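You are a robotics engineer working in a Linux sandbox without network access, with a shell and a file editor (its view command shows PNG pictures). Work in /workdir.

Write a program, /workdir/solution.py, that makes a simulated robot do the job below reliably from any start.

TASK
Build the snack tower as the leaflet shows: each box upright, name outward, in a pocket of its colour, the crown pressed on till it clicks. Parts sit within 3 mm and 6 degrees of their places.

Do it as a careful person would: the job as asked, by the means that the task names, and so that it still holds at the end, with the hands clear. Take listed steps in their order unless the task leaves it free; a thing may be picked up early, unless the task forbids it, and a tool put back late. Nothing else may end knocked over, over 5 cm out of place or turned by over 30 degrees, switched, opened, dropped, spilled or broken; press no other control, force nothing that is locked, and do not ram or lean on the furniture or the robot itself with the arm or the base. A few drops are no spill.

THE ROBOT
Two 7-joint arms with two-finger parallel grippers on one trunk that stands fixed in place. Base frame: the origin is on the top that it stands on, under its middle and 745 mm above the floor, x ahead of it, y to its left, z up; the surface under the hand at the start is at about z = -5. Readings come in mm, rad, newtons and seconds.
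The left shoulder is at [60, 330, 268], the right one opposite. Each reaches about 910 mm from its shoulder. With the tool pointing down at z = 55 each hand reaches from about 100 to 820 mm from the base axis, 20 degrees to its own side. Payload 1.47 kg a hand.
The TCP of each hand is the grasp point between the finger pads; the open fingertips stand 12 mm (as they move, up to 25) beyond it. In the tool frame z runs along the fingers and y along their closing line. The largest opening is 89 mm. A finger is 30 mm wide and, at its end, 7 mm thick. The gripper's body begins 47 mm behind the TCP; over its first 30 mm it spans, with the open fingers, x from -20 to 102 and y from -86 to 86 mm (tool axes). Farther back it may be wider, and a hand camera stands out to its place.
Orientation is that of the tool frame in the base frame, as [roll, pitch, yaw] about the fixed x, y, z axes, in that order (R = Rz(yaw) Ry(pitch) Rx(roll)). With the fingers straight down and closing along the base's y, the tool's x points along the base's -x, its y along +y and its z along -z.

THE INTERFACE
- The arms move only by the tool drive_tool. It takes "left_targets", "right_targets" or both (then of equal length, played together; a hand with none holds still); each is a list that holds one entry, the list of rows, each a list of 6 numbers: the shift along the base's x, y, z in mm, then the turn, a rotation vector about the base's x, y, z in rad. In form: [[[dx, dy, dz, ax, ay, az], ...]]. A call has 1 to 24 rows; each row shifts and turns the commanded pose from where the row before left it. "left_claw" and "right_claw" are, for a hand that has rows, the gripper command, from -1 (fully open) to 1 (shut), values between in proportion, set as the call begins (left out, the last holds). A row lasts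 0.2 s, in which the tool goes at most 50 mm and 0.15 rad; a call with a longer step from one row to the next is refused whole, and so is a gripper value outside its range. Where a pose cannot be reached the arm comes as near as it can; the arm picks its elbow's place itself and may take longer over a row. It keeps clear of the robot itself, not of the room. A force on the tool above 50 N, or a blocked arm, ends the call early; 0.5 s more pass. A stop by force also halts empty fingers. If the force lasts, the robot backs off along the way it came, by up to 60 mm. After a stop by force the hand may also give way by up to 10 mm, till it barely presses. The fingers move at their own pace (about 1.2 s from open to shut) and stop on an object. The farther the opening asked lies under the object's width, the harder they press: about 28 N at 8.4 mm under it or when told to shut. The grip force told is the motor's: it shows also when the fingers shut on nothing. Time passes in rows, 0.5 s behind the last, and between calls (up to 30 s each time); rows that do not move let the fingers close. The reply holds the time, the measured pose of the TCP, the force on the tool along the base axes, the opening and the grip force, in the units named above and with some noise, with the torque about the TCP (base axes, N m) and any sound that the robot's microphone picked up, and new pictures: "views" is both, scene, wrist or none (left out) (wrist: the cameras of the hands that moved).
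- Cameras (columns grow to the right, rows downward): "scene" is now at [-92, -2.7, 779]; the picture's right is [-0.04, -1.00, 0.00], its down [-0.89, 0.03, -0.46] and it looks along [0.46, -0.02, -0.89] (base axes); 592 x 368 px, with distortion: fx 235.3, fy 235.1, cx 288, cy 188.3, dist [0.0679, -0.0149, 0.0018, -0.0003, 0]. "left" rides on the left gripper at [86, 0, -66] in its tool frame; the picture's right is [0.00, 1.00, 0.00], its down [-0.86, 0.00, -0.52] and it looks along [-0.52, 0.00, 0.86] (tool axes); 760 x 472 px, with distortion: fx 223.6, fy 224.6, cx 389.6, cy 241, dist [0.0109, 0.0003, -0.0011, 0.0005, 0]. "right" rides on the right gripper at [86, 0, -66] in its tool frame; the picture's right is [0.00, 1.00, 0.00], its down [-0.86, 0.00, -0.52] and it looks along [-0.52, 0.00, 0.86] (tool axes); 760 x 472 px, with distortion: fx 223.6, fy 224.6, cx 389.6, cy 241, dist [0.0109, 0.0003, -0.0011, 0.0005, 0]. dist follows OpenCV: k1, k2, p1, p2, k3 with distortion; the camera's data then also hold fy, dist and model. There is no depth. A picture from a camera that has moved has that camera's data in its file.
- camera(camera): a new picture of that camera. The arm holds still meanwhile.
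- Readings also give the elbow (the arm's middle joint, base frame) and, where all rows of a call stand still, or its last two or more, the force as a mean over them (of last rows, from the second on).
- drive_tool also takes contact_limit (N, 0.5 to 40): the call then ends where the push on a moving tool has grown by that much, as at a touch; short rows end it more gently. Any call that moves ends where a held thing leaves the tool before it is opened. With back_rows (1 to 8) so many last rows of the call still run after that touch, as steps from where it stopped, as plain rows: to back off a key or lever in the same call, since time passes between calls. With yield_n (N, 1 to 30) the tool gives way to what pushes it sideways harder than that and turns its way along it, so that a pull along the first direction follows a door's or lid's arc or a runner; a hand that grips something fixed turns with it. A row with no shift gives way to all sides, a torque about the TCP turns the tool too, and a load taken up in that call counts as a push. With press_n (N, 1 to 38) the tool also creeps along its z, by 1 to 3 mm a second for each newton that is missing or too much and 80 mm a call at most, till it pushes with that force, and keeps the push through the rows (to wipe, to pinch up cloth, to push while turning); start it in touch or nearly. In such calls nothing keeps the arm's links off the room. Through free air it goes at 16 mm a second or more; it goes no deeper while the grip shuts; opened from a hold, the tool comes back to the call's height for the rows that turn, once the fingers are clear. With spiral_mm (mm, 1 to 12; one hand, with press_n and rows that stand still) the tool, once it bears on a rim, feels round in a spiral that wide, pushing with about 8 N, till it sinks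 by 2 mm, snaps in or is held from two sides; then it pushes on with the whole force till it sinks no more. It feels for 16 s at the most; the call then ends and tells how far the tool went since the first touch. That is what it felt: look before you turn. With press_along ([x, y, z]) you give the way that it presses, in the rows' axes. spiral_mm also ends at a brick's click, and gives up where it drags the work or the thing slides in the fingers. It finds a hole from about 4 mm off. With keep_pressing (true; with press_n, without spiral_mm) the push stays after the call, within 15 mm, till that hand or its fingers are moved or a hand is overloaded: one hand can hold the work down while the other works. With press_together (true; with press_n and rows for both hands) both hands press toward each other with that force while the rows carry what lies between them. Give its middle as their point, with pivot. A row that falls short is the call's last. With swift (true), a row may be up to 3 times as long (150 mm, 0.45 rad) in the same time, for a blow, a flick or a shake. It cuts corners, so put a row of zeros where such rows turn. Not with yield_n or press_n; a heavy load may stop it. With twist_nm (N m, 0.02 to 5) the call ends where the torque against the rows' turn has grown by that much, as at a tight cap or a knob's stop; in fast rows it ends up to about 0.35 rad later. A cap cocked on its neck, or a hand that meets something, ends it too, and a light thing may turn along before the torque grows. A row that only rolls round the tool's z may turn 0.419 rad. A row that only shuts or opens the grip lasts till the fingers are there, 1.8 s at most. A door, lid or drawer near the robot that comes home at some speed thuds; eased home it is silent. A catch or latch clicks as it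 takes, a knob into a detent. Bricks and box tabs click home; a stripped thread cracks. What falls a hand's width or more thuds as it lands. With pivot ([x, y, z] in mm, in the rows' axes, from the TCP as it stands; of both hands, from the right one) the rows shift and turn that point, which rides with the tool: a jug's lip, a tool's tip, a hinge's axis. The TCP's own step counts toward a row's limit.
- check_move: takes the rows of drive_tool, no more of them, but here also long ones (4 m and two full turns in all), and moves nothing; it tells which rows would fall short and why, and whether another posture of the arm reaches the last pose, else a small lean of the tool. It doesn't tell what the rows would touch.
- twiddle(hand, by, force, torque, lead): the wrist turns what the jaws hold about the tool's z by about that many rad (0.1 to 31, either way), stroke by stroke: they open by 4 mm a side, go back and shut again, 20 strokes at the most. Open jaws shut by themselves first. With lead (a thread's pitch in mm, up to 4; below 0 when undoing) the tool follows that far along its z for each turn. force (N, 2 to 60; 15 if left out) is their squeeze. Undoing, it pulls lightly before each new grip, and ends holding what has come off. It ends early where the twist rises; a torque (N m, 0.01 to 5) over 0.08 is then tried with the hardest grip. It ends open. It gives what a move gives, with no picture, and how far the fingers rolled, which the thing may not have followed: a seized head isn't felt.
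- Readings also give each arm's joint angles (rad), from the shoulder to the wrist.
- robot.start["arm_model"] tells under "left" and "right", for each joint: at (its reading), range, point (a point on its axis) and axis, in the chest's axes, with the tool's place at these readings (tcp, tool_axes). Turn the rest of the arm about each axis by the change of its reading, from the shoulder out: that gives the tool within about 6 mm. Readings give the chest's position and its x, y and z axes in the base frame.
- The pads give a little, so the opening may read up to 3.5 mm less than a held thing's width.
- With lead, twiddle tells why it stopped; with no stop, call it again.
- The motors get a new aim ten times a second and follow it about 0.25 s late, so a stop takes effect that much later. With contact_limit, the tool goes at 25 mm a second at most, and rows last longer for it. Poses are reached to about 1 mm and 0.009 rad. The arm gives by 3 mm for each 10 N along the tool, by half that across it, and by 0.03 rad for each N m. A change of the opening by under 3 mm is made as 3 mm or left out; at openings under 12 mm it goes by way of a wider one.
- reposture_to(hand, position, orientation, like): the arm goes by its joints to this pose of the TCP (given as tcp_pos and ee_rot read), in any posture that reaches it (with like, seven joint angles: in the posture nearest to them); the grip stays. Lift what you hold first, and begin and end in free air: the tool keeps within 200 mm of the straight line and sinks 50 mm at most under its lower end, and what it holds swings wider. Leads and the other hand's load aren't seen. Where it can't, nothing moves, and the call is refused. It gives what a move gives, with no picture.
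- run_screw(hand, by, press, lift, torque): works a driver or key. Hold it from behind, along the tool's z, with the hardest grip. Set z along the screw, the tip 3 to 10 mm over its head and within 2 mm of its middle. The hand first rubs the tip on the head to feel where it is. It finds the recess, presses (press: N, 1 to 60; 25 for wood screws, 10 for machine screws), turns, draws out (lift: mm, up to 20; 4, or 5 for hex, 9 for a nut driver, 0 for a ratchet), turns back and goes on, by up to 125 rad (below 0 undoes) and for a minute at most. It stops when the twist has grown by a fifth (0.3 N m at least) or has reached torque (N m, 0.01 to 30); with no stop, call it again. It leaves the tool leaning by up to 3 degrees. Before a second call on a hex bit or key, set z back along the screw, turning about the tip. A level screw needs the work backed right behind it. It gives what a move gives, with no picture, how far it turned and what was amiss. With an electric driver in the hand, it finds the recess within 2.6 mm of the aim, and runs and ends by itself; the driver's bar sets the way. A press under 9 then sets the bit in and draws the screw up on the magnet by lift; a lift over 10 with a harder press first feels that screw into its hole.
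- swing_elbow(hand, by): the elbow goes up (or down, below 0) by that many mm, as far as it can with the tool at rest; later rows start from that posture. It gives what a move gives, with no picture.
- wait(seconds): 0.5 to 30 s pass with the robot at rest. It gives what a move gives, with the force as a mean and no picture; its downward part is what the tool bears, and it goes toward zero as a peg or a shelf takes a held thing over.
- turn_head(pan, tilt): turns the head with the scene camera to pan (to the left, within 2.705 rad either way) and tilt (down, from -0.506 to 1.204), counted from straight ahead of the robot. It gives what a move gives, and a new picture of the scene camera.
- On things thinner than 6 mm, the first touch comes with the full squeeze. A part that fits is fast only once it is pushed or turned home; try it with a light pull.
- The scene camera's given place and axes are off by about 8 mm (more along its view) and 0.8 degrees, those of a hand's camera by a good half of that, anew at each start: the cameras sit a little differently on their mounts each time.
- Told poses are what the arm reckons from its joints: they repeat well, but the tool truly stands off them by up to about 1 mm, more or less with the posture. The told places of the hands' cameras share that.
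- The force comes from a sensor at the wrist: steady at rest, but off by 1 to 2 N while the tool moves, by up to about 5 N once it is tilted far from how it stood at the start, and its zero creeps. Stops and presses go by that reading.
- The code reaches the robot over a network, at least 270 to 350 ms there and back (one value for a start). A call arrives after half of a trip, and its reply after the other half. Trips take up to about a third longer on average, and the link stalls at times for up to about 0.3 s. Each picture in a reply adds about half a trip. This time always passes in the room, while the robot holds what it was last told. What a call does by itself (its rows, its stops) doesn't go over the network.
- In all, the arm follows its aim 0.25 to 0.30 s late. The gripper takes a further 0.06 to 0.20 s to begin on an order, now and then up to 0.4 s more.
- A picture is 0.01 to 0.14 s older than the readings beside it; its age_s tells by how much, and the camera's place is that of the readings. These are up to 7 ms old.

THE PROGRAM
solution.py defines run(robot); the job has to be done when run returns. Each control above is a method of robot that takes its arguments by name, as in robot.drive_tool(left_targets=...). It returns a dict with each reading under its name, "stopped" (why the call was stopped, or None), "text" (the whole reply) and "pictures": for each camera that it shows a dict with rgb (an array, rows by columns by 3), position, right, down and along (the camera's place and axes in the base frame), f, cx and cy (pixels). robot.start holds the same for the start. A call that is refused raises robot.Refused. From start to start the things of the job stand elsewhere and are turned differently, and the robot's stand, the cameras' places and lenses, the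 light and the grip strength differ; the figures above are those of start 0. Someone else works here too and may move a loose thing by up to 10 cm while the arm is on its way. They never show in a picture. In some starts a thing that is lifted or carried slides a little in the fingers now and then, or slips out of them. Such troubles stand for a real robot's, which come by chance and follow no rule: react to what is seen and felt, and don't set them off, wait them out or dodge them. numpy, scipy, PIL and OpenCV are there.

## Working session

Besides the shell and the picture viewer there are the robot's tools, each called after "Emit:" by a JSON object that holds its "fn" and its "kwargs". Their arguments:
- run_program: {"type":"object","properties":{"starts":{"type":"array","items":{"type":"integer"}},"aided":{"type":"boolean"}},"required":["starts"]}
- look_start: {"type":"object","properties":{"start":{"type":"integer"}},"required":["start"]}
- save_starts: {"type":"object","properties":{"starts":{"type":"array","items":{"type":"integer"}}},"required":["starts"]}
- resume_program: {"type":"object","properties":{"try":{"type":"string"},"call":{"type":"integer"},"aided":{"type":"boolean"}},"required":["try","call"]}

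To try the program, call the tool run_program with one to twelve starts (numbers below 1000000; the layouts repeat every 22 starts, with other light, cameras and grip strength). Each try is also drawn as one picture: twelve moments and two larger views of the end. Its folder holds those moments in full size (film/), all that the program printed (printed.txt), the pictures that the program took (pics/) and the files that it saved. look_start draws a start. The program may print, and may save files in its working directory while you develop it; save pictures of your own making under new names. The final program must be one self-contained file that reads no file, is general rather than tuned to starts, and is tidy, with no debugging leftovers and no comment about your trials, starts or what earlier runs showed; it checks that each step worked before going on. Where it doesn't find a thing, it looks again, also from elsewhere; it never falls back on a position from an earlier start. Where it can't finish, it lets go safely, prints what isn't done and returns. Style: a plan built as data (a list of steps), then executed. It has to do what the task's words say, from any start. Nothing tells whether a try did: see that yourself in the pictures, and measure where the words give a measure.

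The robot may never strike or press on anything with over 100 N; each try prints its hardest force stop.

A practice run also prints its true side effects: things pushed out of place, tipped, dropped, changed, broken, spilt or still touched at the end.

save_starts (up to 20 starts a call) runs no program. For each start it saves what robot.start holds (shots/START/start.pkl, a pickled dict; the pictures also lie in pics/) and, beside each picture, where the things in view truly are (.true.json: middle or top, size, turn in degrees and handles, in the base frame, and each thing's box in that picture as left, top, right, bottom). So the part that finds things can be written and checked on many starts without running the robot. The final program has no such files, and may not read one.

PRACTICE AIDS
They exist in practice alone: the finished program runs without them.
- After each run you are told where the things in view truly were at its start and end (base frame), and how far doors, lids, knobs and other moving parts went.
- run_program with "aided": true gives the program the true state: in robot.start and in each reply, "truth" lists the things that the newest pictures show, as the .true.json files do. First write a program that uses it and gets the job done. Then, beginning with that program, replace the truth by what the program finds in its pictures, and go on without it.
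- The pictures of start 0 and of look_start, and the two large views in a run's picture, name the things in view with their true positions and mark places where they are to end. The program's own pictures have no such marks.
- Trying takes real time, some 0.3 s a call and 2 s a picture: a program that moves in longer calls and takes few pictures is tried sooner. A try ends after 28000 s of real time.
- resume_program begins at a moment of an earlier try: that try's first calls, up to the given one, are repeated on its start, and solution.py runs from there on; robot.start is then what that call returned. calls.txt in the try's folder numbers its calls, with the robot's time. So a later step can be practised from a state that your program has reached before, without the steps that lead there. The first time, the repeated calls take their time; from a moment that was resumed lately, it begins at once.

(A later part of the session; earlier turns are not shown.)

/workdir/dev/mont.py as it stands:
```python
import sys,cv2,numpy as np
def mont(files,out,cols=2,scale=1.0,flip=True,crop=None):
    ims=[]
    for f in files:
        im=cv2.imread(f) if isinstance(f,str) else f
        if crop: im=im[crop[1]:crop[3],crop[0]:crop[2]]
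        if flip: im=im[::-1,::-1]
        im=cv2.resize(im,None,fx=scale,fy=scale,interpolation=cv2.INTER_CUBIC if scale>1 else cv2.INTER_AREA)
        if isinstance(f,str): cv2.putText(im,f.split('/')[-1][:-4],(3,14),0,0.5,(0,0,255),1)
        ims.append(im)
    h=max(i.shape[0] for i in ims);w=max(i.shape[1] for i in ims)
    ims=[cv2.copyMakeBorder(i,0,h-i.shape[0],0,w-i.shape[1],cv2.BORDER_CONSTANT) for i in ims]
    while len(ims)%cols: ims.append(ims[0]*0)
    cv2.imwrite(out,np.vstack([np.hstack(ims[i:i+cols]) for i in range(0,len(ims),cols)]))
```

```bash
cd /workdir && cat src/60* src/70*
```

```text
# ---------------------------------------------------------------- choosing grips and ways

HOVER = 115
PARKED = np.array([-2.4, 0.3, 1.6, 1.1, 0, 2.1, 0])
IDLE_BALLS = {side: robot_balls(other, PARKED) for side, other in zip(SIDES, SIDES[::-1])}
Station = namedtuple("Station", "cost tool way opening joints")
Move = namedtuple("Move", "cost side grip source pick goal place")


class Space:
    """What a hand has to keep off: the table, the parts, the clutter and the robot's trunk."""

    def __init__(self, scene, but=()):
        self.table = scene.table
        self.trees = [(cKDTree(scene.points(but)), 0), (scene.clutter, 8), (TRUNK, 0)]

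    def room(self, balls):
        """The least distance of any of the balls from all that."""
        centres, radii = balls[..., :3].reshape(-1, 3), balls[..., 3].ravel()
        gaps = [tree.query(centres, distance_upper_bound=radii.max() + 40)[0] - radii - margin
                for tree, margin in self.trees]
        return min(np.min(gaps), 3 * (centres[:, 2] - radii - self.table).min() + 3, 30)


def self_room(side, postures, hand, other_arm):
    """How near an arm, with these balls on its tool, comes to its own shoulder or the other arm."""
    tools, arm = arm_at(side, postures)
    hand = carried_balls(tools, hand)
    own = min(gap_between(np.r_[tip, links[-2:]], links[:3]) for tip, links in zip(hand, arm))
    return min(own, gap_between(np.concatenate([hand, arm[:, 2:]], 1), other_arm) - 10)


def column_distance(points):
    return np.min([length((points - shoulder)[..., :2]) for shoulder in SHOULDERS.values()], 0)


def swept(balls, way):
    return balls + np.array([0, 7, 15, 25, 40, 60, 85, HOVER])[:, None, None] * np.r_[way, 0]


class Site:
    """A pose of a thing, and the stations from which a hand can take it or leave it there."""

    def __init__(self, planner, space, thing, pose, seat=None, grips=None):
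        self.planner, self.space, self.thing, self.pose, self.seat = planner, space, thing, pose, seat
        self.grips = grips or thing.kind.grips
        self.tools = pose @ np.array([grip.tool for grip in self.grips])
        leans = np.arccos(-self.tools[:, 2, 2].clip(-1, 1)) / DEG
        self.least_costs = np.where(leans < 80, (leans / 22) ** 2, np.inf)
        self.entry, self.station = lru_cache(None)(self.entry), lru_cache(None)(self.station)

    def entry(self, index):
        """The room that the hand has in a grip, and the best way out for it."""
        tool, shape = self.tools[index], self.thing.shape
        hand = carried_balls(tool, hand_balls(round(self.grips[index].width + 6)))
        load = carried_balls(self.pose, shape.beads)
        best, most = (0, Z), self.space.room(hand)
        upward_only = self.seat is not None or self.thing.name == "topper" or tool[2, 2] < -0.99
        for way in [Z] if upward_only else [Z, -tool[:3, 2]]:
            if most > best[0] + 1.5:
                path = swept(hand, way)
                own = carried_balls(inverse(self.pose), path.reshape(-1, 4))
                room = self.space.room(path)
                if (room > best[0] + 1.5 and (shape.tree.query(own[:, :3])[0] - own[:, 3]).min() > 1
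                        and self.space.room(swept(load, way)) > min(self.space.room(load), 4) - 1.5):
                    best = room, way
        return best

    def station(self, side, index):
        """How the arm of one side comes to a grip, or None."""
        tool = self.tools[index]
        low = None if self.planner.has_failed(side, tool) else joints_for(side, tool)
        if low is None or not self.entry(index)[0]:
            return None
        room, way = self.entry(index)
        high = joints_for(side, frame(HOVER * way) @ tool, low)
        if high is None or abs(high - low).max() > 1.2:
            return None
        postures = np.array([low, high])
        arm_room = min(self.space.room(arm_at(side, postures)[1][:, 3:]),
                       self_room(side, postures, hand_balls(60), IDLE_BALLS[side]))
        if arm_room < 5:
            return None
        slack = np.minimum(postures - JOINT_RANGE[0], JOINT_RANGE[1] - postures).min()
        cost = (self.least_costs[index] + max(40 / room - 2, 0) + 30 / arm_room - 1
                + 20 * max(0.25 - slack, 0) + 0.5 * (low[2] ** 2 + low[4] ** 2))
        return Station(cost, tool, way, min(self.grips[index].width + 6 + min(room, 16), 88), high)


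class Planner:
    """Chooses which arm takes which part in which grip, and where it is set down on the way."""

    def __init__(self, scene):
        self.scene, self.failures = scene, []

    def has_failed(self, side, tool):
        return any(side == failed and is_near(tool, pose, 8, 8) for failed, pose in self.failures)

    def sites(self, thing, seats=(), grips=None):
        """The site where the thing is, and one for each of the seats."""
        space = Space(self.scene, [thing])
        return (Site(self, space, thing, thing.pose, None, grips),
                [Site(self, space, thing, self.scene.seat_pose(seat), seat, grips) for seat in seats])

    @staticmethod
    def best_move(pairs, limit=np.inf, sides=SIDES):
        """The cheapest move under a limit between any pair of sites, or None."""
        options = [(bound, n, index) for n, (source, goal) in enumerate(pairs)
                   for index, bound in enumerate(source.least_costs + goal.least_costs
                                                 + [grip.cost for grip in source.grips])]
        best = None
        for bound, n, index in sorted(options):
            if bound >= limit:
                break
            source, goal = pairs[n]
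            for side in sides:
                pick = source.station(side, index)
                place = pick and goal.station(side, index)
                cost = pick.cost + place.cost + source.grips[index].cost if place else np.inf
                if cost < limit:
                    best, limit = Move(cost, side, source.grips[index], source, pick, goal, place), cost - 0.5
        return best

    def free_sites(self, source, sides, near, rests=(np.eye(4),), shunned=()):
        """Sites on free parts of the table that the arms of these sides reach, near a point."""
        scene, thing = self.scene, source.thing
        obstacles = np.r_[scene.points([thing]), scene.clutter.data, TRUNK.data]
        spots = scene.table_spots
        for side in sides:
            spots = spots[abs(length((spots - SHOULDERS[side])[:, :2]) - 420) < 220]
        for point in shunned:
            spots = spots[length(spots - point) > 170]
        size = max(length(carried(rest, thing.shape.points)[:, :2]).max() for rest in rests)
        rooms = cKDTree(obstacles[:, :2]).query(spots[:, :2])[0] - size
        order = np.argsort(0.06 * length(spots - near) - rooms.clip(max=60))
        spots = spots[order[rooms[order] > 8]]
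        for _ in range(5):
            if len(spots):
                yield [Site(self, source.space, thing, frame(spots[0], turn(2, k * np.pi / 4)) @ rest,
                            None, source.grips) for rest in rests for k in range(8)]
                spots = spots[length(spots - spots[0]) > 80]

    def sides_for(self, sites):
        return [side for side in SIDES if self.best_move(list(zip(sites, sites)), sides=[side])]

    def relay(self, source, goals, limit):
        """The first of two moves that bring a thing to one of the goals by way of the table."""
        takers, givers = self.sides_for([source]), self.sides_for(goals)
        if not takers or not givers:
            return None
        needed = {sides[0] for sides in (takers, givers) if len(sides) == 1}
        rests = source.thing.kind.rests[:1 if source.pose[2, 2] > -0.3 else 3]
        best = None
        for sites in self.free_sites(source, needed, goals[0].pose[:3, 3], rests):
            for site in sites:
                first = self.best_move([(source, site)], limit)
                second = first and self.best_move([(site, goal) for goal in goals], limit - first.cost)
                if second:
                    best, limit = first, first.cost + second.cost - 1
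        return best

    def next_move(self, things, seats):
        """A move that brings one of the things to one of the seats, or nearer to that."""
        sites = [self.sites(thing, seats) for thing in things]
        move = self.best_move([(source, goal) for source, goals in sites for goal in goals])
        if move and move.cost < 30:
            return move
        for source, goals in sites:
            relay = self.relay(source, goals, move.cost - 8 if move else np.inf)
            if relay:
                return relay
        return move or self.clearing(things[0].pose[:3, 3], things)

    def base_shift(self):
        """A short move that takes the base away from the arms' columns, or None."""
        base = self.scene.the("base")
        spots = base.pose[:3, 3] + lattice(np.arange(-45, 46, 3), np.arange(-45, 46, 3), [0])
        shifts = length(spots - base.pose[:3, 3])
        others = cKDTree(np.r_[self.scene.points([base]), self.scene.clutter.data, TRUNK.data][:, :2])
        gains = column_distance(spots).clip(max=222) - column_distance(base.pose[:3, 3]) - 0.3 * shifts
        gains[(shifts > 45) | (others.query(spots[:, :2])[0] < 103)] = 0
        if gains.max() < 6:
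            return None
        source, _ = self.sites(base)
        goal = Site(self, source.space, base, frame(spots[gains.argmax()], base.pose[:3, :3]))
        return self.best_move([(source, goal)])

    def base_front(self):
        """The base's pose with that yellow pocket in front which faces the robot and is free."""
        poses = self.scene.the("base").pose @ spin(np.radians(QUARTERS))
        bows = carried(poses, -96 * Y)[:, 0]
        return poses[np.argmax(poses[:, 0, 1] + 0.1 * column_distance(bows).clip(max=195))]

    def lookouts(self, point, heading, sides):
        """Arms and postures from which a camera looks down on a point, from about a heading."""
        space = Space(self.scene)
        sides = sorted(sides, key=lambda side: length(SHOULDERS[side] - point))
        for side, distance, aside in product(sides, (250, 320, 400), (0, 50, -50, 95, -95)):
            eye = point + distance * turn(2, heading) @ turn(1, 32 * DEG) @ Z
            tool = frame(eye, turn(2, heading + np.pi + aside * DEG) @ DOWN) @ frame((-86, 0, 66))
            joints = joints_for(side, tool)
            if (joints is not None and space.room(robot_balls(side, joints)[3:]) > 10
                    and self_room(side, joints[None], hand_balls(89), IDLE_BALLS[side]) > 25):
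                yield side, joints

    def clearing(self, point, spared):
        """A move that takes the nearest loose part away from a point, or None."""
        loose_things = [thing for thing in self.scene.known(spared) if thing.parent is None
                        and thing.name not in ("base", "holder", "topper")]
        distances = {thing: length(carried(thing.pose, thing.shape.points) - point).min()
                     for thing in loose_things}
        for thing in sorted(loose_things, key=distances.get):
            source, _ = self.sites(thing)
            for side in self.sides_for([source]) if distances[thing] < 130 else ():
                for sites in self.free_sites(source, [side], point, shunned=[point]):
                    move = self.best_move([(source, site) for site in sites])
                    if move:
                        return move
        return None


def find_route(space, side, start, goal, hand, obstacles):
    """Postures that lead from start to goal, by straight joint moves, clear of everything.

    hand: the balls that ride on the tool.  obstacles: the balls of the other arm.
    """
    def room(postures):
        tools, arm = arm_at(side, postures)
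        return min(space.room(carried_balls(tools, hand)), space.room(arm[:, 3:]),
                   self_room(side, postures, hand, obstacles))

    def raised(posture, rise):
        return joints_for(side, frame(rise * Z) @ arm_at(side, posture)[0], posture)

    def is_clear(first, second):
        count = int(abs(second - first).max() / 0.05) + 2
        return room(np.linspace(first, second, count)) >= min(20, room(np.array([first, second])) - 3)

    middle = (start + goal) / 2
    detours = [[]] + [[raised(posture, rise) for posture in postures] for rise in (60, 130, 220)
                      for postures in ([middle], [start], [goal], [start, goal], [start, middle, goal])]
    for _ in range(150):
        via = (start + CHANCE.uniform(size=7) * (goal - start) + CHANCE.normal(0, 0.3, 7))
        detours.append([via.clip(*JOINT_RANGE)])
    for detour in detours:
        if all(via is not None and room(via[None]) > min(20, room(np.array([start, goal])) - 1)
               for via in detour):
            stops = [start] + detour + [goal]
            if all(map(is_clear, stops, stops[1:])):
                return stops[1:]
    return None


# ---------------------------------------------------------------- driving the robot

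class Setback(Exception):
    """Something went wrong that another attempt may mend."""


class OutOfReach(Setback):
    """The robot cannot make a move that the planner took for possible."""


class Rig:
    """The robot with its latest readings."""

    def __init__(self, robot):
        self.robot, self.reply, self.clicked = robot, robot.start, False
        self.arms = {side: Arm(self, side) for side in SIDES}

    def call(self, control, **arguments):
        try:
            reply = getattr(self.robot, control)(**arguments)
        except self.robot.Refused as refusal:
            raise OutOfReach(f"{control} was refused: {refusal}") from None
        if "left_tcp_pos" in reply:
            self.reply = reply
        self.clicked |= any(word in str(reply.get("heard")) for word in ("snap", "click"))
        return reply


class Arm:
    """One arm.  load: the thing in its hand, at the pose held in the tool's frame.
    way_out: the pose in free air from which the hand has come down.
    aim: the place that the TCP was last told to take."""

    def __init__(self, rig, side):
        self.rig, self.side, self.lens = rig, side, Lens()
        self.load = self.held = self.way_out = None
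        self.aim = self.reading("tcp_pos")

    def reading(self, name):
        return np.array(self.rig.reply[f"{self.side}_{name}"], float)

    @property
    def tool(self):
        rotation = Rotation.from_euler("xyz", self.reading("ee_rot"))
        return frame(self.reading("tcp_pos"), rotation.as_matrix())

    @property
    def joints(self):
        return self.reading("joint angles")

    @property
    def gap(self):
        return float(self.reading("finger_gap").clip(0, 89))

    @property
    def other(self):
        return self.rig.arms[SIDES[self.side == SIDES[0]]]

    def is_gripping(self):
        return self.gap > 1.5 and self.reading("grasp_force") > 3

    def act(self, control, aim, **arguments):
        """Makes a call that moves this arm; tells whether it was stopped on the way."""
        stopped = self.rig.call(control, **arguments)["stopped"]
        way, reached = unit(aim - self.aim), self.reading("tcp_pos")
        self.aim = self.aim + way * (way @ (reached - self.aim)) if stopped else aim
        if stopped and ("is now the measured" in stopped or length(self.aim - reached) > 5):
            self.aim = reached
        if self.load and not self.is_gripping():
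            thing, self.load = self.load, None
            thing.pose, thing.last_place = None, (self.tool @ self.held)[:3, 3]
            raise Setback(f"the {thing.name} slipped out of the hand")
        return bool(stopped)

    def drive(self, rows, **options):
        for first in range(0, len(rows), 24):
            part = np.array(rows[first:first + 24], float)
            options[f"{self.side}_targets"] = [part.tolist()]
            if self.act("drive_tool", self.aim + part[:, :3].sum(0), **options):
                return True
        return False

    def rows_to(self, pose, pace):
        twist = twist_between(frame(self.aim, self.tool[:3, :3]), pose)
        count = int(max(length(twist[:3]) / pace, length(twist[3:]) / 0.1)) + 1
        return [twist / count] * count

    def check_reach(self, pose):
        rows = {f"{self.side}_targets": [np.array(self.rows_to(pose, 30)[:24]).tolist()]}
        verdict = self.rig.call("check_move", **rows)["text"]
        if "would fall short" in verdict:
            raise OutOfReach(verdict)

    def glide(self, pose, pace=30):
        """Moves straight to a pose through free air, so many mm in a row."""
        if self.drive(self.rows_to(pose, pace)) or apart(self.tool, pose)[0] > 6:
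            self.aim = self.reading("tcp_pos")
            raise OutOfReach(f"the {self.side} hand did not get where it was sent")

    def feel(self, pose, pace, limit=5):
        """Moves slowly to a pose; tells whether it ended at a touch."""
        return self.drive(self.rows_to(pose, pace), contact_limit=limit)

    def withdraw(self):
        pose, self.way_out = self.way_out, None
        if pose is not None:
            try:
                self.drive(self.rows_to(pose, 20))
            except Setback:
                self.drive(self.rows_to(pose, 20))
                raise

    def go(self, joints):
        """Moves straight in its joints, in stages if the tool would swing wide."""
        change = abs(joints - self.joints).max()
        tools = arm_at(self.side, np.linspace(self.joints, joints, 21))[0]
        track = tools[:, :3, 3]
        if change < 0.02:
            return
        if (length(track - np.linspace(track[0], track[-1], 21)).max() < 150
                and track[:, 2].min() > track[[0, -1], 2].min() - 35):
            angles = Rotation.from_matrix(tools[-1, :3, :3]).as_euler("xyz")
            try:
                stopped = self.act("reposture_to", track[-1], hand=self.side, like=joints.tolist(),
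                                   position=track[-1].tolist(), orientation=angles.tolist())
            except OutOfReach:
                if change < 0.5:
                    self.check_reach(tools[-1])
                    return self.glide(tools[-1])
            else:
                if stopped:
                    raise OutOfReach(f"the {self.side} arm was stopped on its way")
                return
        self.go((self.joints + joints) / 2)
        if abs(joints - self.joints).max() > 0.8 * change:
            raise OutOfReach(f"the {self.side} arm does not take the posture asked")
        self.go(joints)

    def set_gap(self, gap):
        claw = float(np.clip(1 - gap / 44.5, -1, 1))
        self.drive([np.zeros(6)], **{f"{self.side}_claw": claw})

    def look(self):
        self.drive([np.zeros(6)], views="wrist")
        balls = np.r_[TRUNK_BALLS, arm_at(self.side, self.joints)[1][:8],
                      robot_balls(self.other.side, self.other.joints)]
        return View(self.rig.reply["pictures"][self.side], self.lens, self.tool, self.gap, balls)
```

```bash
cd /workdir && cat src/80*; cat dev/hook.py dev/d.py dev/ed.py dev/p1.py
```

```text
# ---------------------------------------------------------------- doing the job

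SURVEY = [("left", 400, 330, 180), ("left", 330, 130, -140), ("left", 430, 40, -70),
          ("left", 400, 200, 25), ("right", 270, -610, 150), ("right", 450, -330, 180),
          ("right", 330, -130, 140), ("right", 450, -480, 20)]
ATTEMPTS = 12


class Builder:
    """Carries out the steps of the plan."""

    def __init__(self, robot):
        self.rig, self.scene = Rig(robot), Scene()
        self.planner = Planner(self.scene)
        self.done, self.surveys, self.origin = [], 0, None

    # Moving about and looking

    def travel(self, arm, joints):
        """Takes an arm to a posture through free air, with the other arm out of the way."""
        if joints is not PARKED:
            self.park(arm.other)
        arm.withdraw()
        hand = hand_balls(round(arm.gap))
        if arm.load:
            hand = np.r_[hand, carried_balls(arm.held, arm.load.shape.beads)]
        route = find_route(Space(self.scene, [arm.load]), arm.side, arm.joints, joints, hand,
                           robot_balls(arm.other.side, arm.other.joints))
        if route is None:
            raise OutOfReach(f"there is no clear way for the {arm.side} arm")
        for posture in route:
            arm.go(posture)

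    def park(self, arm):
        if abs(arm.joints - PARKED).max() > 0.2:
            self.travel(arm, PARKED)

    def view_from(self, side, joints):
        arm = self.rig.arms[side]
        self.travel(arm, joints)
        if arm.gap < 88:
            arm.set_gap(89)
        return arm.look()

    def survey_views(self, paired):
        """Views of the whole table, each time from other angles."""
        views, aside = [], (0, 25, -25)[self.surveys % 3]
        self.surveys += 1
        for side, x, y, heading in SURVEY:
            tool = frame((x, y, 320), turn(2, (heading + aside) * DEG) @ DOWN)
            joints = joints_for(side, tool)
            if joints is not None and Space(self.scene).room(robot_balls(side, joints)[3:]) > 10:
                with suppress(OutOfReach):
                    pair = [self.view_from(side, joints)]
                    if paired:
                        self.rig.arms[side].glide(tool @ frame(40 * Y))
                        pair.append(self.rig.arms[side].look())
                    views += pair
        return views

    def views_around(self, point, sides=SIDES):
        """Near views of a point from up to three sides."""
        views = []
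        for heading in CHANCE.uniform(0, 2 * np.pi) + 2 * np.pi * spread(3, 1):
            for side, joints in self.planner.lookouts(point, heading, sides):
                with suppress(OutOfReach):
                    views.append(self.view_from(side, joints))
                    break
        return views

    def view_tower(self, part):
        """Finds the tower anew in views from all sides of one of its parts."""
        views = self.views_around(part.pose[:3, 3] + 30 * Z)
        self.scene.tower_in_doubt = not views or not self.scene.find_tower(views)
        if self.scene.tower_in_doubt:
            raise Setback("the tower is not to be seen")
        return views

    def find(self, thing):
        """Looks for a thing around where it was last seen, then all over the table."""
        scene, thing.pose = self.scene, None
        if thing.last_place is not None:
            point = np.r_[thing.last_place[:2], scene.table]
            scene.search(thing, self.views_around(point), scene.spots(point))
        if thing.pose is None:
            scene.search(thing, self.survey_views(False), scene.spots())
        if thing.pose is None:
            raise Setback(f"the {thing.name} is nowhere to be seen")

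    # Handling the parts

    @contextmanager
    def visit(self, arm, station):
        """Brings the arm over a station; one that proves out of reach is not planned again."""
        try:
            self.travel(arm, station.joints)
            arm.check_reach(station.tool)
            arm.way_out = arm.tool
            yield
        except OutOfReach:
            self.planner.failures.append((arm.side, station.tool))
            raise

    def arm_for(self, move):
        if move is None:
            self.planner.failures.clear()
            raise Setback("no hand can get at the part")
        return self.rig.arms[move.side]

    def approach(self, arm, move):
        """Looks at the thing twice on the way down to it; returns the tool's pose in the grip."""
        scene, thing, station = self.scene, move.source.thing, move.pick
        for distance in (35, 0):
            view = arm.look()
            found = scene.track(thing, [view], facing=thing.seat is None)
            if not found:
                scene.forget(thing)
            if scene.review(view, [thing]) or not found:
                raise Setback("a part is no longer where it was")
            tool = thing.pose @ move.grip.tool
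            if not is_near(tool, station.tool, 6, 10):
                raise Setback(f"the {thing.name} stands otherwise than it did")
            if distance:
                arm.glide(frame(distance * station.way) @ tool)
        return tool

    def take(self, arm, move):
        """Closes the hand on a thing."""
        thing, grip, station = move.source.thing, move.grip, move.pick
        arm.set_gap(station.opening)
        with self.visit(arm, station):
            tool = self.approach(arm, move)
            if arm.feel(tool, 5) and not is_near(arm.tool, tool, 3, 3):
                raise OutOfReach(f"the hand met something beside the {thing.name}")
            arm.way_out = frame(HOVER * station.way) @ tool
            arm.set_gap(grip.width - thing.kind.squeeze)
            if not arm.is_gripping() or abs(arm.gap - grip.width) > 5:
                arm.set_gap(station.opening)
                self.scene.forget(thing)
                raise OutOfReach(f"the hand missed the {thing.name}")
        offset = (inverse(arm.tool) @ tool)[:3, 3] * (1, 0, 1)
        arm.load, arm.held, self.origin = thing, frame(offset) @ inverse(grip.tool), thing.pose
        thing.parent, thing.seat, self.rig.clicked = None, None, False

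    def sight(self, arm, site):
        """Sees how the load sits in the hand; returns the tool's pose that puts it at the site."""
        scene, thing, view = self.scene, arm.load, arm.look()
        held = scene.track_in_hand(thing, view, arm.held)
        arm.held = arm.held if held is None else held
        if site.seat is None:
            return site.pose @ inverse(arm.held)
        if held is None:
            raise OutOfReach(f"the {thing.name} has shifted in the hand")
        self.check_site(site, view)
        return scene.seat_pose(site.seat) @ inverse(arm.held)

    def check_site(self, site, view):
        under = self.scene.the(site.seat.step.sighted_by)
        if not self.scene.track(under, [view], loose(1, 1, 1)):
            self.scene.tower_in_doubt = True
            raise OutOfReach(f"the {under.name} is no longer where it was")

    def lower(self, arm, site, station):
        """Lowers the load until it rests, feeling for its seat if it does not sink in at once."""
        thing = arm.load
        above = frame(((thing.kind.sinks if site.seat or thing.name == "topper" else 2) + 6) * Z)
        tool = self.sight(arm, site)
        if not is_near(tool, station.tool, 15, 20):
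            raise Setback(f"the {thing.name} has shifted in the hand")
        arm.feel(above @ tool, 5)
        for attempt in range(3):
            tool = self.sight(arm, site)
            if not is_near(frame(arm.aim, arm.tool[:3, :3]), above @ tool, 0.3, 0.5):
                arm.glide(frame(np.r_[tool[:2, 3], arm.aim[2]], tool[:3, :3]))
            arm.feel(frame(-4 * Z) @ tool, 2, 4)
            if attempt and arm.tool[2, 3] > tool[2, 3] + 4.5:
                arm.drive([np.zeros(6)] * 3, press_n=8, spiral_mm=4, press_along=[0, 0, -1])
                arm.aim = arm.tool[:3, 3]
            if site.seat is None or arm.tool[2, 3] < tool[2, 3] + 4.5:
                return
            arm.glide(above @ tool)
        raise OutOfReach(f"the {thing.name} does not go down")

    def let_go(self, arm, site, station):
        """Opens the hand, draws it back and checks that the thing stands at the site."""
        scene, thing, arm.load = self.scene, arm.load, None
        scene.move(thing, arm.tool @ arm.held)
        arm.way_out = frame(arm.aim + HOVER * station.way, arm.tool[:3, :3])
        arm.set_gap(station.opening)
        arm.withdraw()
        view = arm.look()
        if site.seat:
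            self.check_site(site, view)
        scene.move(thing, scene.seat_pose(site.seat) if site.seat else site.pose)
        if not self.rig.clicked and not scene.track(thing, [view]):
            scene.forget(thing)
            raise Setback(f"the {thing.name} did not stay where it was put")
        if site.seat:
            scene.settle(thing, site.seat)

    def put(self, arm, site, station):
        with self.visit(arm, station):
            self.lower(arm, site, station)
        self.let_go(arm, site, station)

    def carry(self, move):
        arm = self.arm_for(move)
        self.take(arm, move)
        self.put(arm, move.goal, move.place)

    def slide(self, move, lift):
        """Moves a thing a short way, lifting it by so many mm only."""
        arm = self.arm_for(move)
        self.take(arm, move)
        tool = frame(arm.aim + lift * Z, arm.tool[:3, :3])
        arm.glide(tool)
        arm.feel(move.goal.pose @ inverse(move.source.pose) @ tool, 5)
        arm.feel(frame(-(lift + 3) * Z) @ arm.tool, 2, 8)
        self.let_go(arm, move.goal, move.place)

    def set_aside(self, arm):
        """Puts the load back where it came from, or else on a free spot."""
        thing, grips = arm.load, [Grip(inverse(arm.held), arm.gap + 2, 0)]
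        self.scene.move(thing, self.origin)
        origin, _ = self.planner.sites(thing, grips=grips)
        others = self.planner.free_sites(origin, [arm.side], self.origin[:3, 3], thing.kind.rests)
        for site in chain([origin], *others):
            if np.isfinite(site.least_costs[0]) and site.station(arm.side, 0):
                return self.put(arm, site, site.station(arm.side, 0))
        raise Setback(f"there is no place to put the {thing.name} down")

    def empty_hands(self):
        for arm in self.rig.arms.values():
            arm.withdraw()
            if arm.load:
                self.set_aside(arm)

    def recover(self):
        """Empties the hands, finds what is missing and puts back what has left its seat."""
        self.empty_hands()
        if self.scene.tower_in_doubt:
            self.view_tower(self.scene.the("base"))
        for thing in self.scene.things:
            if thing.pose is None or not (thing.faced or thing.seat or thing.name == "base"):
                self.find(thing)
        for step in self.done:
            if step.action == "fit":
                self.fit(step)

    # The actions of the plan

    def survey(self, step):
        """Finds the parts and the clutter, and calibrates the cameras on the base."""
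        scene, views = self.scene, self.survey_views(True)
        if not scene.read_survey(views):
            raise Setback(f"there is no base to be seen on the {step.part}")
        for side in SIDES[::-1]:
            views += self.views_around(scene.the("base").pose[:3, 3], [side])
        scene.refine(views)

    def stand(self, step):
        """Slides the base clear of the robot if need be, and chooses its front."""
        move = self.planner.base_shift()
        if move:
            self.slide(move, 6)
        self.scene.move(self.scene.the(step.part), self.planner.base_front())

    def fit(self, step):
        """Brings all parts of a kind into their seats."""
        for _ in range(ATTEMPTS):
            things = [thing for thing in self.scene.named(step.part) if thing.seat is None]
            if not things:
                return
            self.carry(self.planner.next_move(things, self.scene.free_seats(step)))
        raise Setback(f"the {step.part} does not come to sit right")

    def inspect(self, step):
        """Checks that a part, and those fitted to it, are in their seats."""
        part = self.scene.the(step.part)
        for thing in self.scene.check_seats(part, self.view_tower(part)):
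            raise Setback(f"a {thing.name} is out of its seat")

    def centre(self, step):
        """Shifts a part that has play in its seat until it sits in the middle."""
        thing = self.scene.the(step.part)
        for distance, degrees in ((1.3, 3), (1.6, 3.5), (2, 4), (2.6, 5)):
            self.inspect(step)
            source, (goal,) = self.planner.sites(thing, [thing.seat])
            if is_near(frame(thing.pose[:3, 3] * (1, 1, 0) + goal.pose[2, 3] * Z, thing.pose[:3, :3]),
                       goal.pose, distance, degrees):
                return
            self.slide(self.planner.best_move([(source, goal)]), 2.5)
        raise Setback(f"the {thing.name} does not stay in the middle")

    def press(self, step):
        """Presses on the part with shut fingers until it clicks."""
        thing = self.scene.the(step.part)
        top = thing.shape.points[:, 2].max()
        site, _ = self.planner.sites(thing, grips=grips_at(top * Z, ALL_ROUND, 0, depth=-4, most=0))
        if not self.rig.clicked:
            move = self.planner.best_move([(site, site)])
            arm = self.arm_for(move)
            arm.set_gap(0)
            with self.visit(arm, move.pick):
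                arm.feel(frame(-8 * Z) @ self.approach(arm, move), 5)
                rest = arm.reading("ft_force")[2]
                for _ in range(14):
                    if self.rig.clicked or arm.reading("ft_force")[2] - rest > 38:
                        break
                    arm.drive([np.r_[-1.3 * Z, 0, 0, 0]])
                arm.withdraw()
        if not self.rig.clicked:
            self.scene.tower_in_doubt = True
            raise Setback(f"the {thing.name} did not click")

    def do(self, step):
        """Carries out a step, mending setbacks; tells whether that worked."""
        for _ in range(ATTEMPTS):
            try:
                if self.done:
                    self.recover()
                getattr(self, step.action)(step)
                self.done.append(step)
                return True
            except Setback as setback:
                print(f"{step.action} {step.part}: {setback}")
        return False

    def retire(self):
        """Sets down whatever is still held and takes the hands away."""
        for _ in range(3):
            with suppress(Setback):
                self.empty_hands()
        for arm in self.rig.arms.values():
            with suppress(Setback):
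                if arm.load:
                    arm.load, arm.way_out = None, arm.tool
                    arm.feel(frame((self.scene.table + 30 - arm.aim[2]) * Z) @ arm.tool, 5, 3)
                    arm.set_gap(arm.gap + 14)
                self.park(arm)


def run(robot):
    builder = Builder(robot)
    try:
        for step in PLAN:
            if not builder.do(step):
                break
    finally:
        builder.retire()
    undone = [f"{step.action} {step.part}" for step in PLAN[len(builder.done):]]
    print("Not done: " + ", ".join(undone) if undone else "The tower is built.")


# ---- dev hooks
import pickle as _pk, time as _tm, traceback as _tb, sys as _sys
np.set_printoptions(suppress=True, precision=1, linewidth=170)
_LOG=[];_B=[];_F=[]
def _p(*a):
    if not _F:_F.append(open('trace.txt','w'))
    print(*a,file=_F[0],flush=True)
_print=print
_M=[]
def print(*a,**k):
    if 'file' in k:return _print(*a,**k)
    _p('!!',*a);s=' '.join(map(str,a))
    if s.startswith(('Traceback','END','The tower','Not done')):
        if _M:_print(' | '.join('%s x%d'%(m,_M.count(m)) for m in list(dict.fromkeys(_M))[:8]));_M.clear()
        _print(s[-400:] if s[:5]=='Trace' else s[:60])
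    else:_M.append(s[:70])
def _tw(a,b,axes=np.eye(4)):
    t=twist_between(a,b);R=axes[:3,:3];return np.r_[t[:3]@R,t[3:]@R/DEG].round(1)
def _state():
    b=_B[0];sc=b.scene;ix=lambda t:None if t is None else sc.things.index(t)
    return dict(table=sc.table,things=[dict(vars(t),kind=None,shape=None,parent=ix(t.parent),seat=t.seat and (PLAN.index(t.seat.step),t.seat.turned)) for t in sc.things],
      arms={s:dict(error=a.lens.error,white=a.lens.white,load=ix(a.load),held=a.held,way_out=a.way_out) for s,a in b.rig.arms.items()},call=_N[0],done=len(b.done))
_N=[0]
def _wrap(cls,name,after=None,before=None):
    f=getattr(cls,name)
    def g(*a,**k):
        c=before(*a,**k) if before else None
        try:r=f(*a,**k)
        except OutOfReach as e:
            if name=='call':_N[0]-=1;_p('   REFUSED',_N[0],str(e)[-50:],k.get('hand'),np.round(k.get('position',0)),np.round(k.get('like',0),2).tolist(),'from',a[0].arms[k.get('hand','left')].joints.round(2).tolist())
            raise
        if after:after(r,c,*a,**k)
        return r
    setattr(cls,name,g)
def _call(r,c,s,control,**k):
    if r.get('stopped') and 'changed by as much' not in r['stopped'] or r.get('heard'):_p('   call',_N[0],control,r.get('stopped'),r.get('heard'))
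    if 'spiral_mm' in k:_p('   SPIRAL',_N[0],[l for l in r['text'].split('\n') if not l.startswith(('left_','right_','chest','head','time','left j','right j'))][:3])
    if control=='reposture_to' and abs(s.arms[k['hand']].joints-k['like']).max()>.25:_p('   POSTURE',_N[0],np.round(k['like'],2).tolist(),s.arms[k['hand']].joints.round(2).tolist())
def _count(*a,**k):_N[0]+=1
_wrap(Rig,'call',_call,_count)
def _look(v,c,a):
    pic=a.rig.reply['pictures'][a.side]
    _LOG.append(dict(side=a.side,pic={k:x for k,x in pic.items() if k!='rgb'},tool=v.tool,gap=a.gap,balls=v.balls,state=_state(),truth=a.rig.reply.get('truth'),by=_sys._getframe(2).f_code.co_name));v.n=len(_LOG)-1
_wrap(Arm,'look',_look)
def _track(r,c,s,t,views,*a,**k):
    f=max(_J,key=lambda f:f.merit) if r and np.allclose(_J[-1].pose,t.pose) else _J[0];_LOG[views[-1].n].setdefault('tracked',[]).append((s.things.index(t),c,f.pose))
    if len(views)<8 or not r:_p('   track',t.name,[v.n for v in views],'OK' if r else 'LOST','m%.2f q%.2f s%.2f w%d n%d'%(f.merit,f.quality,f.support,f.weight,f.count),_tw(c,t.pose if r else f.pose,views[-1].tool),*(['off',_tw(s.seat_pose(t.seat),t.pose,s.seat_pose(t.seat))] if t.seat else []))
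_wrap(Scene,'track',_track,lambda s,t,*a,**k:(_J.clear(),t.pose)[1])
_J=[]
_wrap(Scene,'judge',lambda r,*a,**k:_J.append(r))
def _carry(s,m,*a):
    if m:
        ln=lambda s:round(np.degrees(np.arccos(-s.tool[2,2].clip(-1,1))))
        _p('MOVE call %d t%d %s %s %s c%.0f w%d g%d lean %d/%d'%(_N[0],s.rig.reply['time'],m.source.thing.name,m.side,m.goal.seat.turned if m.goal.seat else 'RELAY',m.cost,m.grip.width,m.grip.cost,ln(m.pick),ln(m.place)),m.source.pose[:3,3],m.goal.pose[:3,3]);_ST[_N[0]]=_state()
_ST={}
_wrap(Builder,'carry',None,_carry);_wrap(Builder,'slide',None,_carry)
_wrap(Builder,'take',lambda r,c,s,a,m:_p('   held gap %.1f F %.1f'%(a.gap,a.reading('grasp_force')),_tw(inverse(m.grip.tool),a.held)))
_wrap(Arm,'feel',lambda r,c,a,p,*x,**k:_p('   feel',x,r,_tw(p,a.tool),a.reading('ft_force')))
_wrap(Builder,'__init__',lambda r,c,s,*a:_B.insert(0,s))
_do=Builder.do
def _do2(b,step):
    R=globals().get('RESUME')
    if R:
        L=_pk.loads(R[0]);st=L['states'][R[1]]
        if not b.done:
            sc=b.scene;sc.table=st['table'];sc.clutter=cKDTree(L['clutter']);sc.table_spots=L['spots'];_N[0]=R[1]
            for t,d in zip(sc.things,st['things']):
                for k,x in d.items():
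                    if k=='parent':t.parent=None if x is None else sc.things[x]
                    elif k=='seat':t.seat=x and Seat(PLAN[x[0]],x[1])
                    elif k not in('kind','shape'):setattr(t,k,x)
            for s,a in b.rig.arms.items():a.lens.shift(st['arms'][s]['error']);a.lens.white=st['arms'][s]['white']
        if len(b.done)<st['done']:b.done.append(step);return True
    _p('STEP call %d t%d'%(_N[0],b.rig.reply['time']),step.action,step.part);_ST[_N[0]]=_state()
    return _do(b,step)
Builder.do=_do2
_run=run
def run(robot):
    t0=_tm.time()
    try:_run(robot)
    except Exception:print(_tb.format_exc())
    finally:
        sc=_B[0].scene
        _pk.dump(dict(views=_LOG,states=_ST,end=_state(),clutter=sc.clutter.data,spots=sc.table_spots),open('log.pkl','wb'))
        print('END real %d cpu %d sim %d calls %d pics %d'%(_tm.time()-t0,_tm.process_time(),_B[0].rig.reply['time'],_N[0],len(_LOG)))
import pickle,time,sys
from sol import *
from mont import mont
np.set_printoptions(suppress=True,precision=2,linewidth=170)
def toolof(r,s): return frame(r[s+'_tcp_pos'],Rotation.from_euler('xyz',r[s+'_ee_rot']).as_matrix())
def views_of(log,lenses):
    V=[]
    for l in log:
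        s=l.get('side','left')
        if s+'_tcp_pos' in l.get('reply',{}): t,g=toolof(l['reply'],s),l['reply'][s+'_finger_gap']
        elif 'pos' in l: t,g=frame(l['pos'],Rotation.from_euler('xyz',l['rot']).as_matrix()),l.get('gap',89)
        else: t,g=frame(l['pic']['position'],np.array([l['pic'][k] for k in ('right','down','along')]).T)@inverse(frame((86.7,.2,-65.8),np.array([[0,1,0],[-.857,0,-.515],[-.515,0,.857]]).T)),89
        balls=TRUNK_BALLS
        if s+'_tcp_pos' in l.get('reply',{}):
            for a in SIDES:
                T,b=arm_at(a,np.array(l['reply'][a+'_joint angles']));balls=np.r_[balls,b[:8]] if a==s else np.r_[balls,b,carried_balls(T,hand_balls(89)[-14:])]
        v=View(l['pic'],lenses[s],t,g,balls);v.side=s;V.append(v)
    return V
def truepose(t):
    T=frame([*t['centre'][:2],t['foot_top_z'][0]],turn(2,t['yaw']*DEG))
    return T@frame((0,6.2,0)) if 'hoop' in t['name'] else T
def overlay(v,shape,pose,bodies=[],S=400,r=None,text=''):
    e=EdgeSearch(v,shape,pose,2,bodies)
    uv=v.project(carried(pose,shape.edges[:,:3]))[0].clip(0,v.size);ctr=(uv.max(0)+uv.min(0))/2;r=r or (uv.max(0)-uv.min(0)).max()/2+10;k=S/(2*r)
    M=np.array([[-k,0,S/2+k*ctr[0]],[0,-k,S/2+k*ctr[1]]])
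    im=cv2.warpAffine(v.rgb[:,:,::-1].copy(),M,(S,S),flags=cv2.INTER_CUBIC)
    if e.count:
        pl,w=e.nearest(np.zeros(e.count),.8)
        for q,ww in zip(e.pixels@M[:,:2].T+M[:,2],w): cv2.circle(im,(int(round(q[0])),int(round(q[1]))),1,(255,255,0) if ww>.4 else (0,0,255),-1)
    cv2.putText(im,text,(3,14),0,.5,(0,0,255),1)
    return im
def xyzw(T): return np.r_[T[:3,3],np.degrees(np.arctan2(T[1,0],T[0,0])),np.degrees(np.arccos(np.clip(T[2,2],-1,1)))].round(1)
def lens0():
    L={'left':Lens(),'right':Lens()};c=pickle.load(open('c0.pkl','rb'))[2];L['left'].shift(np.r_[c[:3],c[3:]/100]);return L
def ortho(v,o,ex,ey,w,h,k,step=10):
    U,W=np.meshgrid((np.arange(int(w*k))-w*k/2)/k,(h*k-np.arange(int(h*k)))/k)
    P=np.array(o)+U[...,None]*np.array(ex)+W[...,None]*np.array(ey)
    im=cv2.remap(v.rgb[:,:,::-1].copy(),v.project(P)[0].astype(np.float32),None,cv2.INTER_CUBIC);ov=im.copy()
    if step:
        for z in range(0,int(h),step): cv2.line(ov,(0,int((h-z)*k)),(im.shape[1],int((h-z)*k)),(255,255,0),1)
        for x in range(-int(w/2)//step*step,int(w/2)+1,step): cv2.line(ov,(int((x+w/2)*k),0),(int((x+w/2)*k),im.shape[0]),(255,255,0) if x else (0,0,255),1)
    return cv2.addWeighted(im,.65,ov,.35,0)
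PAL=np.array([(0,0,0),(200,200,200),(255,128,0),(0,255,255),(0,160,0),(255,150,180),(160,0,120),(150,150,255),(120,0,255),(0,100,180),(255,255,255)],np.uint8)
def load(n):
    log=pickle.load(open(f'surv/{n}.pkl','rb'));L={'left':Lens(),'right':Lens()};V=views_of(log,L);E,P,names=pickle.load(open('cal.pkl','rb'))[n]
    for s in L:L[s].shift(E[s]);L[s].balance([v for v in V if v.side==s])
    return log,L,V,P,names
NM={'tower base':'base','tower drum':'drum','upper tier':'tier','wafer snack box':'yellow box','cracker snack box':'green box','coconut snack box':'purple box','large ribbon hoop':'large hoop','small ribbon hoop':'small hoop'}
def mapof(sc,k=.42,text=''):
    im=np.full((int(1100*k),int(1800*k),3),255,np.uint8);px=lambda P:np.c_[(1000-P[:,1])*k,(900-P[:,0])*k].astype(int)
    C=sc.clutter.data;C=C[np.argsort(C[:,2])];col=cv2.applyColorMap((C[:,2]/450*255).clip(0,255).astype(np.uint8)[:,None],cv2.COLORMAP_JET)[:,0]
    for p,c in zip(px(C),col):cv2.circle(im,tuple(map(int,p)),1,tuple(map(int,c)),-1)
    for p in px(TRUNK.data[::5]):cv2.circle(im,tuple(map(int,p)),0,(0,0,0),-1)
    for t in sc.known():
        for p,c in zip(px(carried(t.pose,t.shape.patches[:,:3])),t.shape.patches[:,6].astype(int)):
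            if c<10:cv2.circle(im,tuple(map(int,p)),0,tuple(int(x*.85) for x in PAL[c]),-1)
    cv2.putText(im,text,(5,25),0,.8,(0,0,0),2);im[-1]=0;im[:,-1]=0
    return im

def scene_of(n):
    sc=Scene();sc.table,P,C=pickle.load(open(f'surv/things{n}.pkl','rb'));sc.clutter=cKDTree(C)
    for t,p in zip(sc.things,P):sc.move(t,p)
    sc.map_table();return sc
import glob
class Run:
    def __init__(s,name):
        s.dir=glob.glob(f'/workdir/runs/{name}')[0];s.log=pickle.load(open(s.dir+'/log.pkl','rb'));s.V=s.log['views']
        s.files=sorted([f for f in glob.glob(s.dir+'/pics/*.png') if not f.split('/')[-1].startswith('000')],key=lambda f:int(f.split('/')[-1].split('_')[0]))
        s.L={a:Lens() for a in SIDES}
        for a in SIDES:e=s.log['end']['arms'][a];s.L[a].shift(e['error']);s.L[a].white=e['white']
    def view(s,n):
        l=s.V[n];v=View(dict(l['pic'],rgb=cv2.imread(s.files[n])[:,:,::-1]),s.L[l['side']],l['tool'],l['gap'],l['balls']);v.n=n;v.side=l['side'];return v
    def scene(s,n):
        st=s.log['end'] if n is None else s.V[n]['state'];sc=Scene();sc.table=st['table'];sc.clutter=cKDTree(s.log['clutter']);sc.table_spots=s.log['spots']
        for t,d in zip(sc.things,st['things']):
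            for k,x in d.items():
                if k=='parent':t.parent=None if x is None else sc.things[x]
                elif k=='seat':t.seat=x and Seat(PLAN[x[0]],x[1])
                elif k not in('kind','shape'):setattr(t,k,x)
        return sc
    def show(s,n,k=0,S=380,**kw):
        sc=s.scene(n);i,a,b=s.V[n]['tracked'][k];t=sc.things[i]
        return overlay(s.view(n),t.shape,b,sc.bodies([t]),S,text=f'{n} {t.name}',**kw)
def scene_at(R,call):
    R.V.append(dict(state=R.log['states'][call]));sc=R.scene(len(R.V)-1);R.V.pop();return sc
def sub(p,*pairs):
    """pairs: old,new ; old may be (from,upto) marks"""
    p=p if p[0]=='/' else '/workdir/src/'+p;s=open(p).read()
    for a,b in zip(pairs[::2],pairs[1::2]):
        if isinstance(a,tuple):
            i=s.index(a[0]);j=s.index(a[1],i+1) if a[1] else len(s);s=s[:i]+b+s[j:]
        else:
            assert s.count(a)==1,(a,s.count(a));s=s.replace(a,b)
    open(p,'w').write(s)
from d import *
def desc(m):
    ln=lambda s:round(np.degrees(np.arccos(-s.tool[2,2].clip(-1,1))));i=[g is m.grip for g in m.source.grips].index(True)
    return '%s %s%s c%.0f w%d g%d lean %d/%d room %.0f/%.0f'%(m.source.thing.name[:7],m.side[0],'' if m.goal.seat else ' RELAY',m.cost,m.grip.width,m.grip.cost,ln(m.pick),ln(m.place),m.source.entry(i)[0],m.goal.entry(i)[0])
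for n in map(int,sys.argv[1:]):
    sc=scene_of(n);pl=Planner(sc);t0=time.time();o=[];b=sc.the('base');sides='';q=dict.fromkeys(SIDES,PARKED);vias=0
    m=pl.base_shift()
    if m:o.append('SHIFT %d'%apart(b.pose,m.goal.pose)[0]);sc.move(b,m.goal.pose)
    sc.move(b,pl.base_front())
    for st in PLAN:
        if st.action!='fit':continue
        for it in range(10):
            th=[t for t in sc.named(st.part) if t.parent is None]
            if not th:break
            seats=sc.free_seats(st)
            m=pl.next_move(th,seats)
            if m is None:
                o.append('FAIL %s %s'%(st.part,th[0].pose[:2,3].round()));t=th[0];sc.move(t,sc.seat_pose(seats[0]));t.parent=sc.the(st.on);t.seat=seats[0];continue
            t=m.source.thing;sides+=m.side[0]
            hand=hand_balls(round(m.pick.opening))
            r1=find_route(Space(sc),m.side,q[m.side],m.pick.joints,hand,IDLE_BALLS[m.side])
            r2=find_route(Space(sc,[t]),m.side,m.pick.joints,m.place.joints,np.r_[hand,carried_balls(inverse(m.grip.tool),t.shape.beads)],IDLE_BALLS[m.side]);q=dict.fromkeys(SIDES,PARKED);q[m.side]=m.place.joints
            if r1 is None or r2 is None:o.append('NOROUTE %s %d'%(t.name,r1 is None))
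            else: vias+=len(r1)+len(r2)-2
            if m.cost>14 or not m.goal.seat:o.append(desc(m))
            sc.move(t,m.goal.pose)
            if m.goal.seat:t.parent=sc.the(st.on);t.seat=m.goal.seat
    print(n,round(time.time()-t0),sides,vias,' | '.join(o),flush=True)
```

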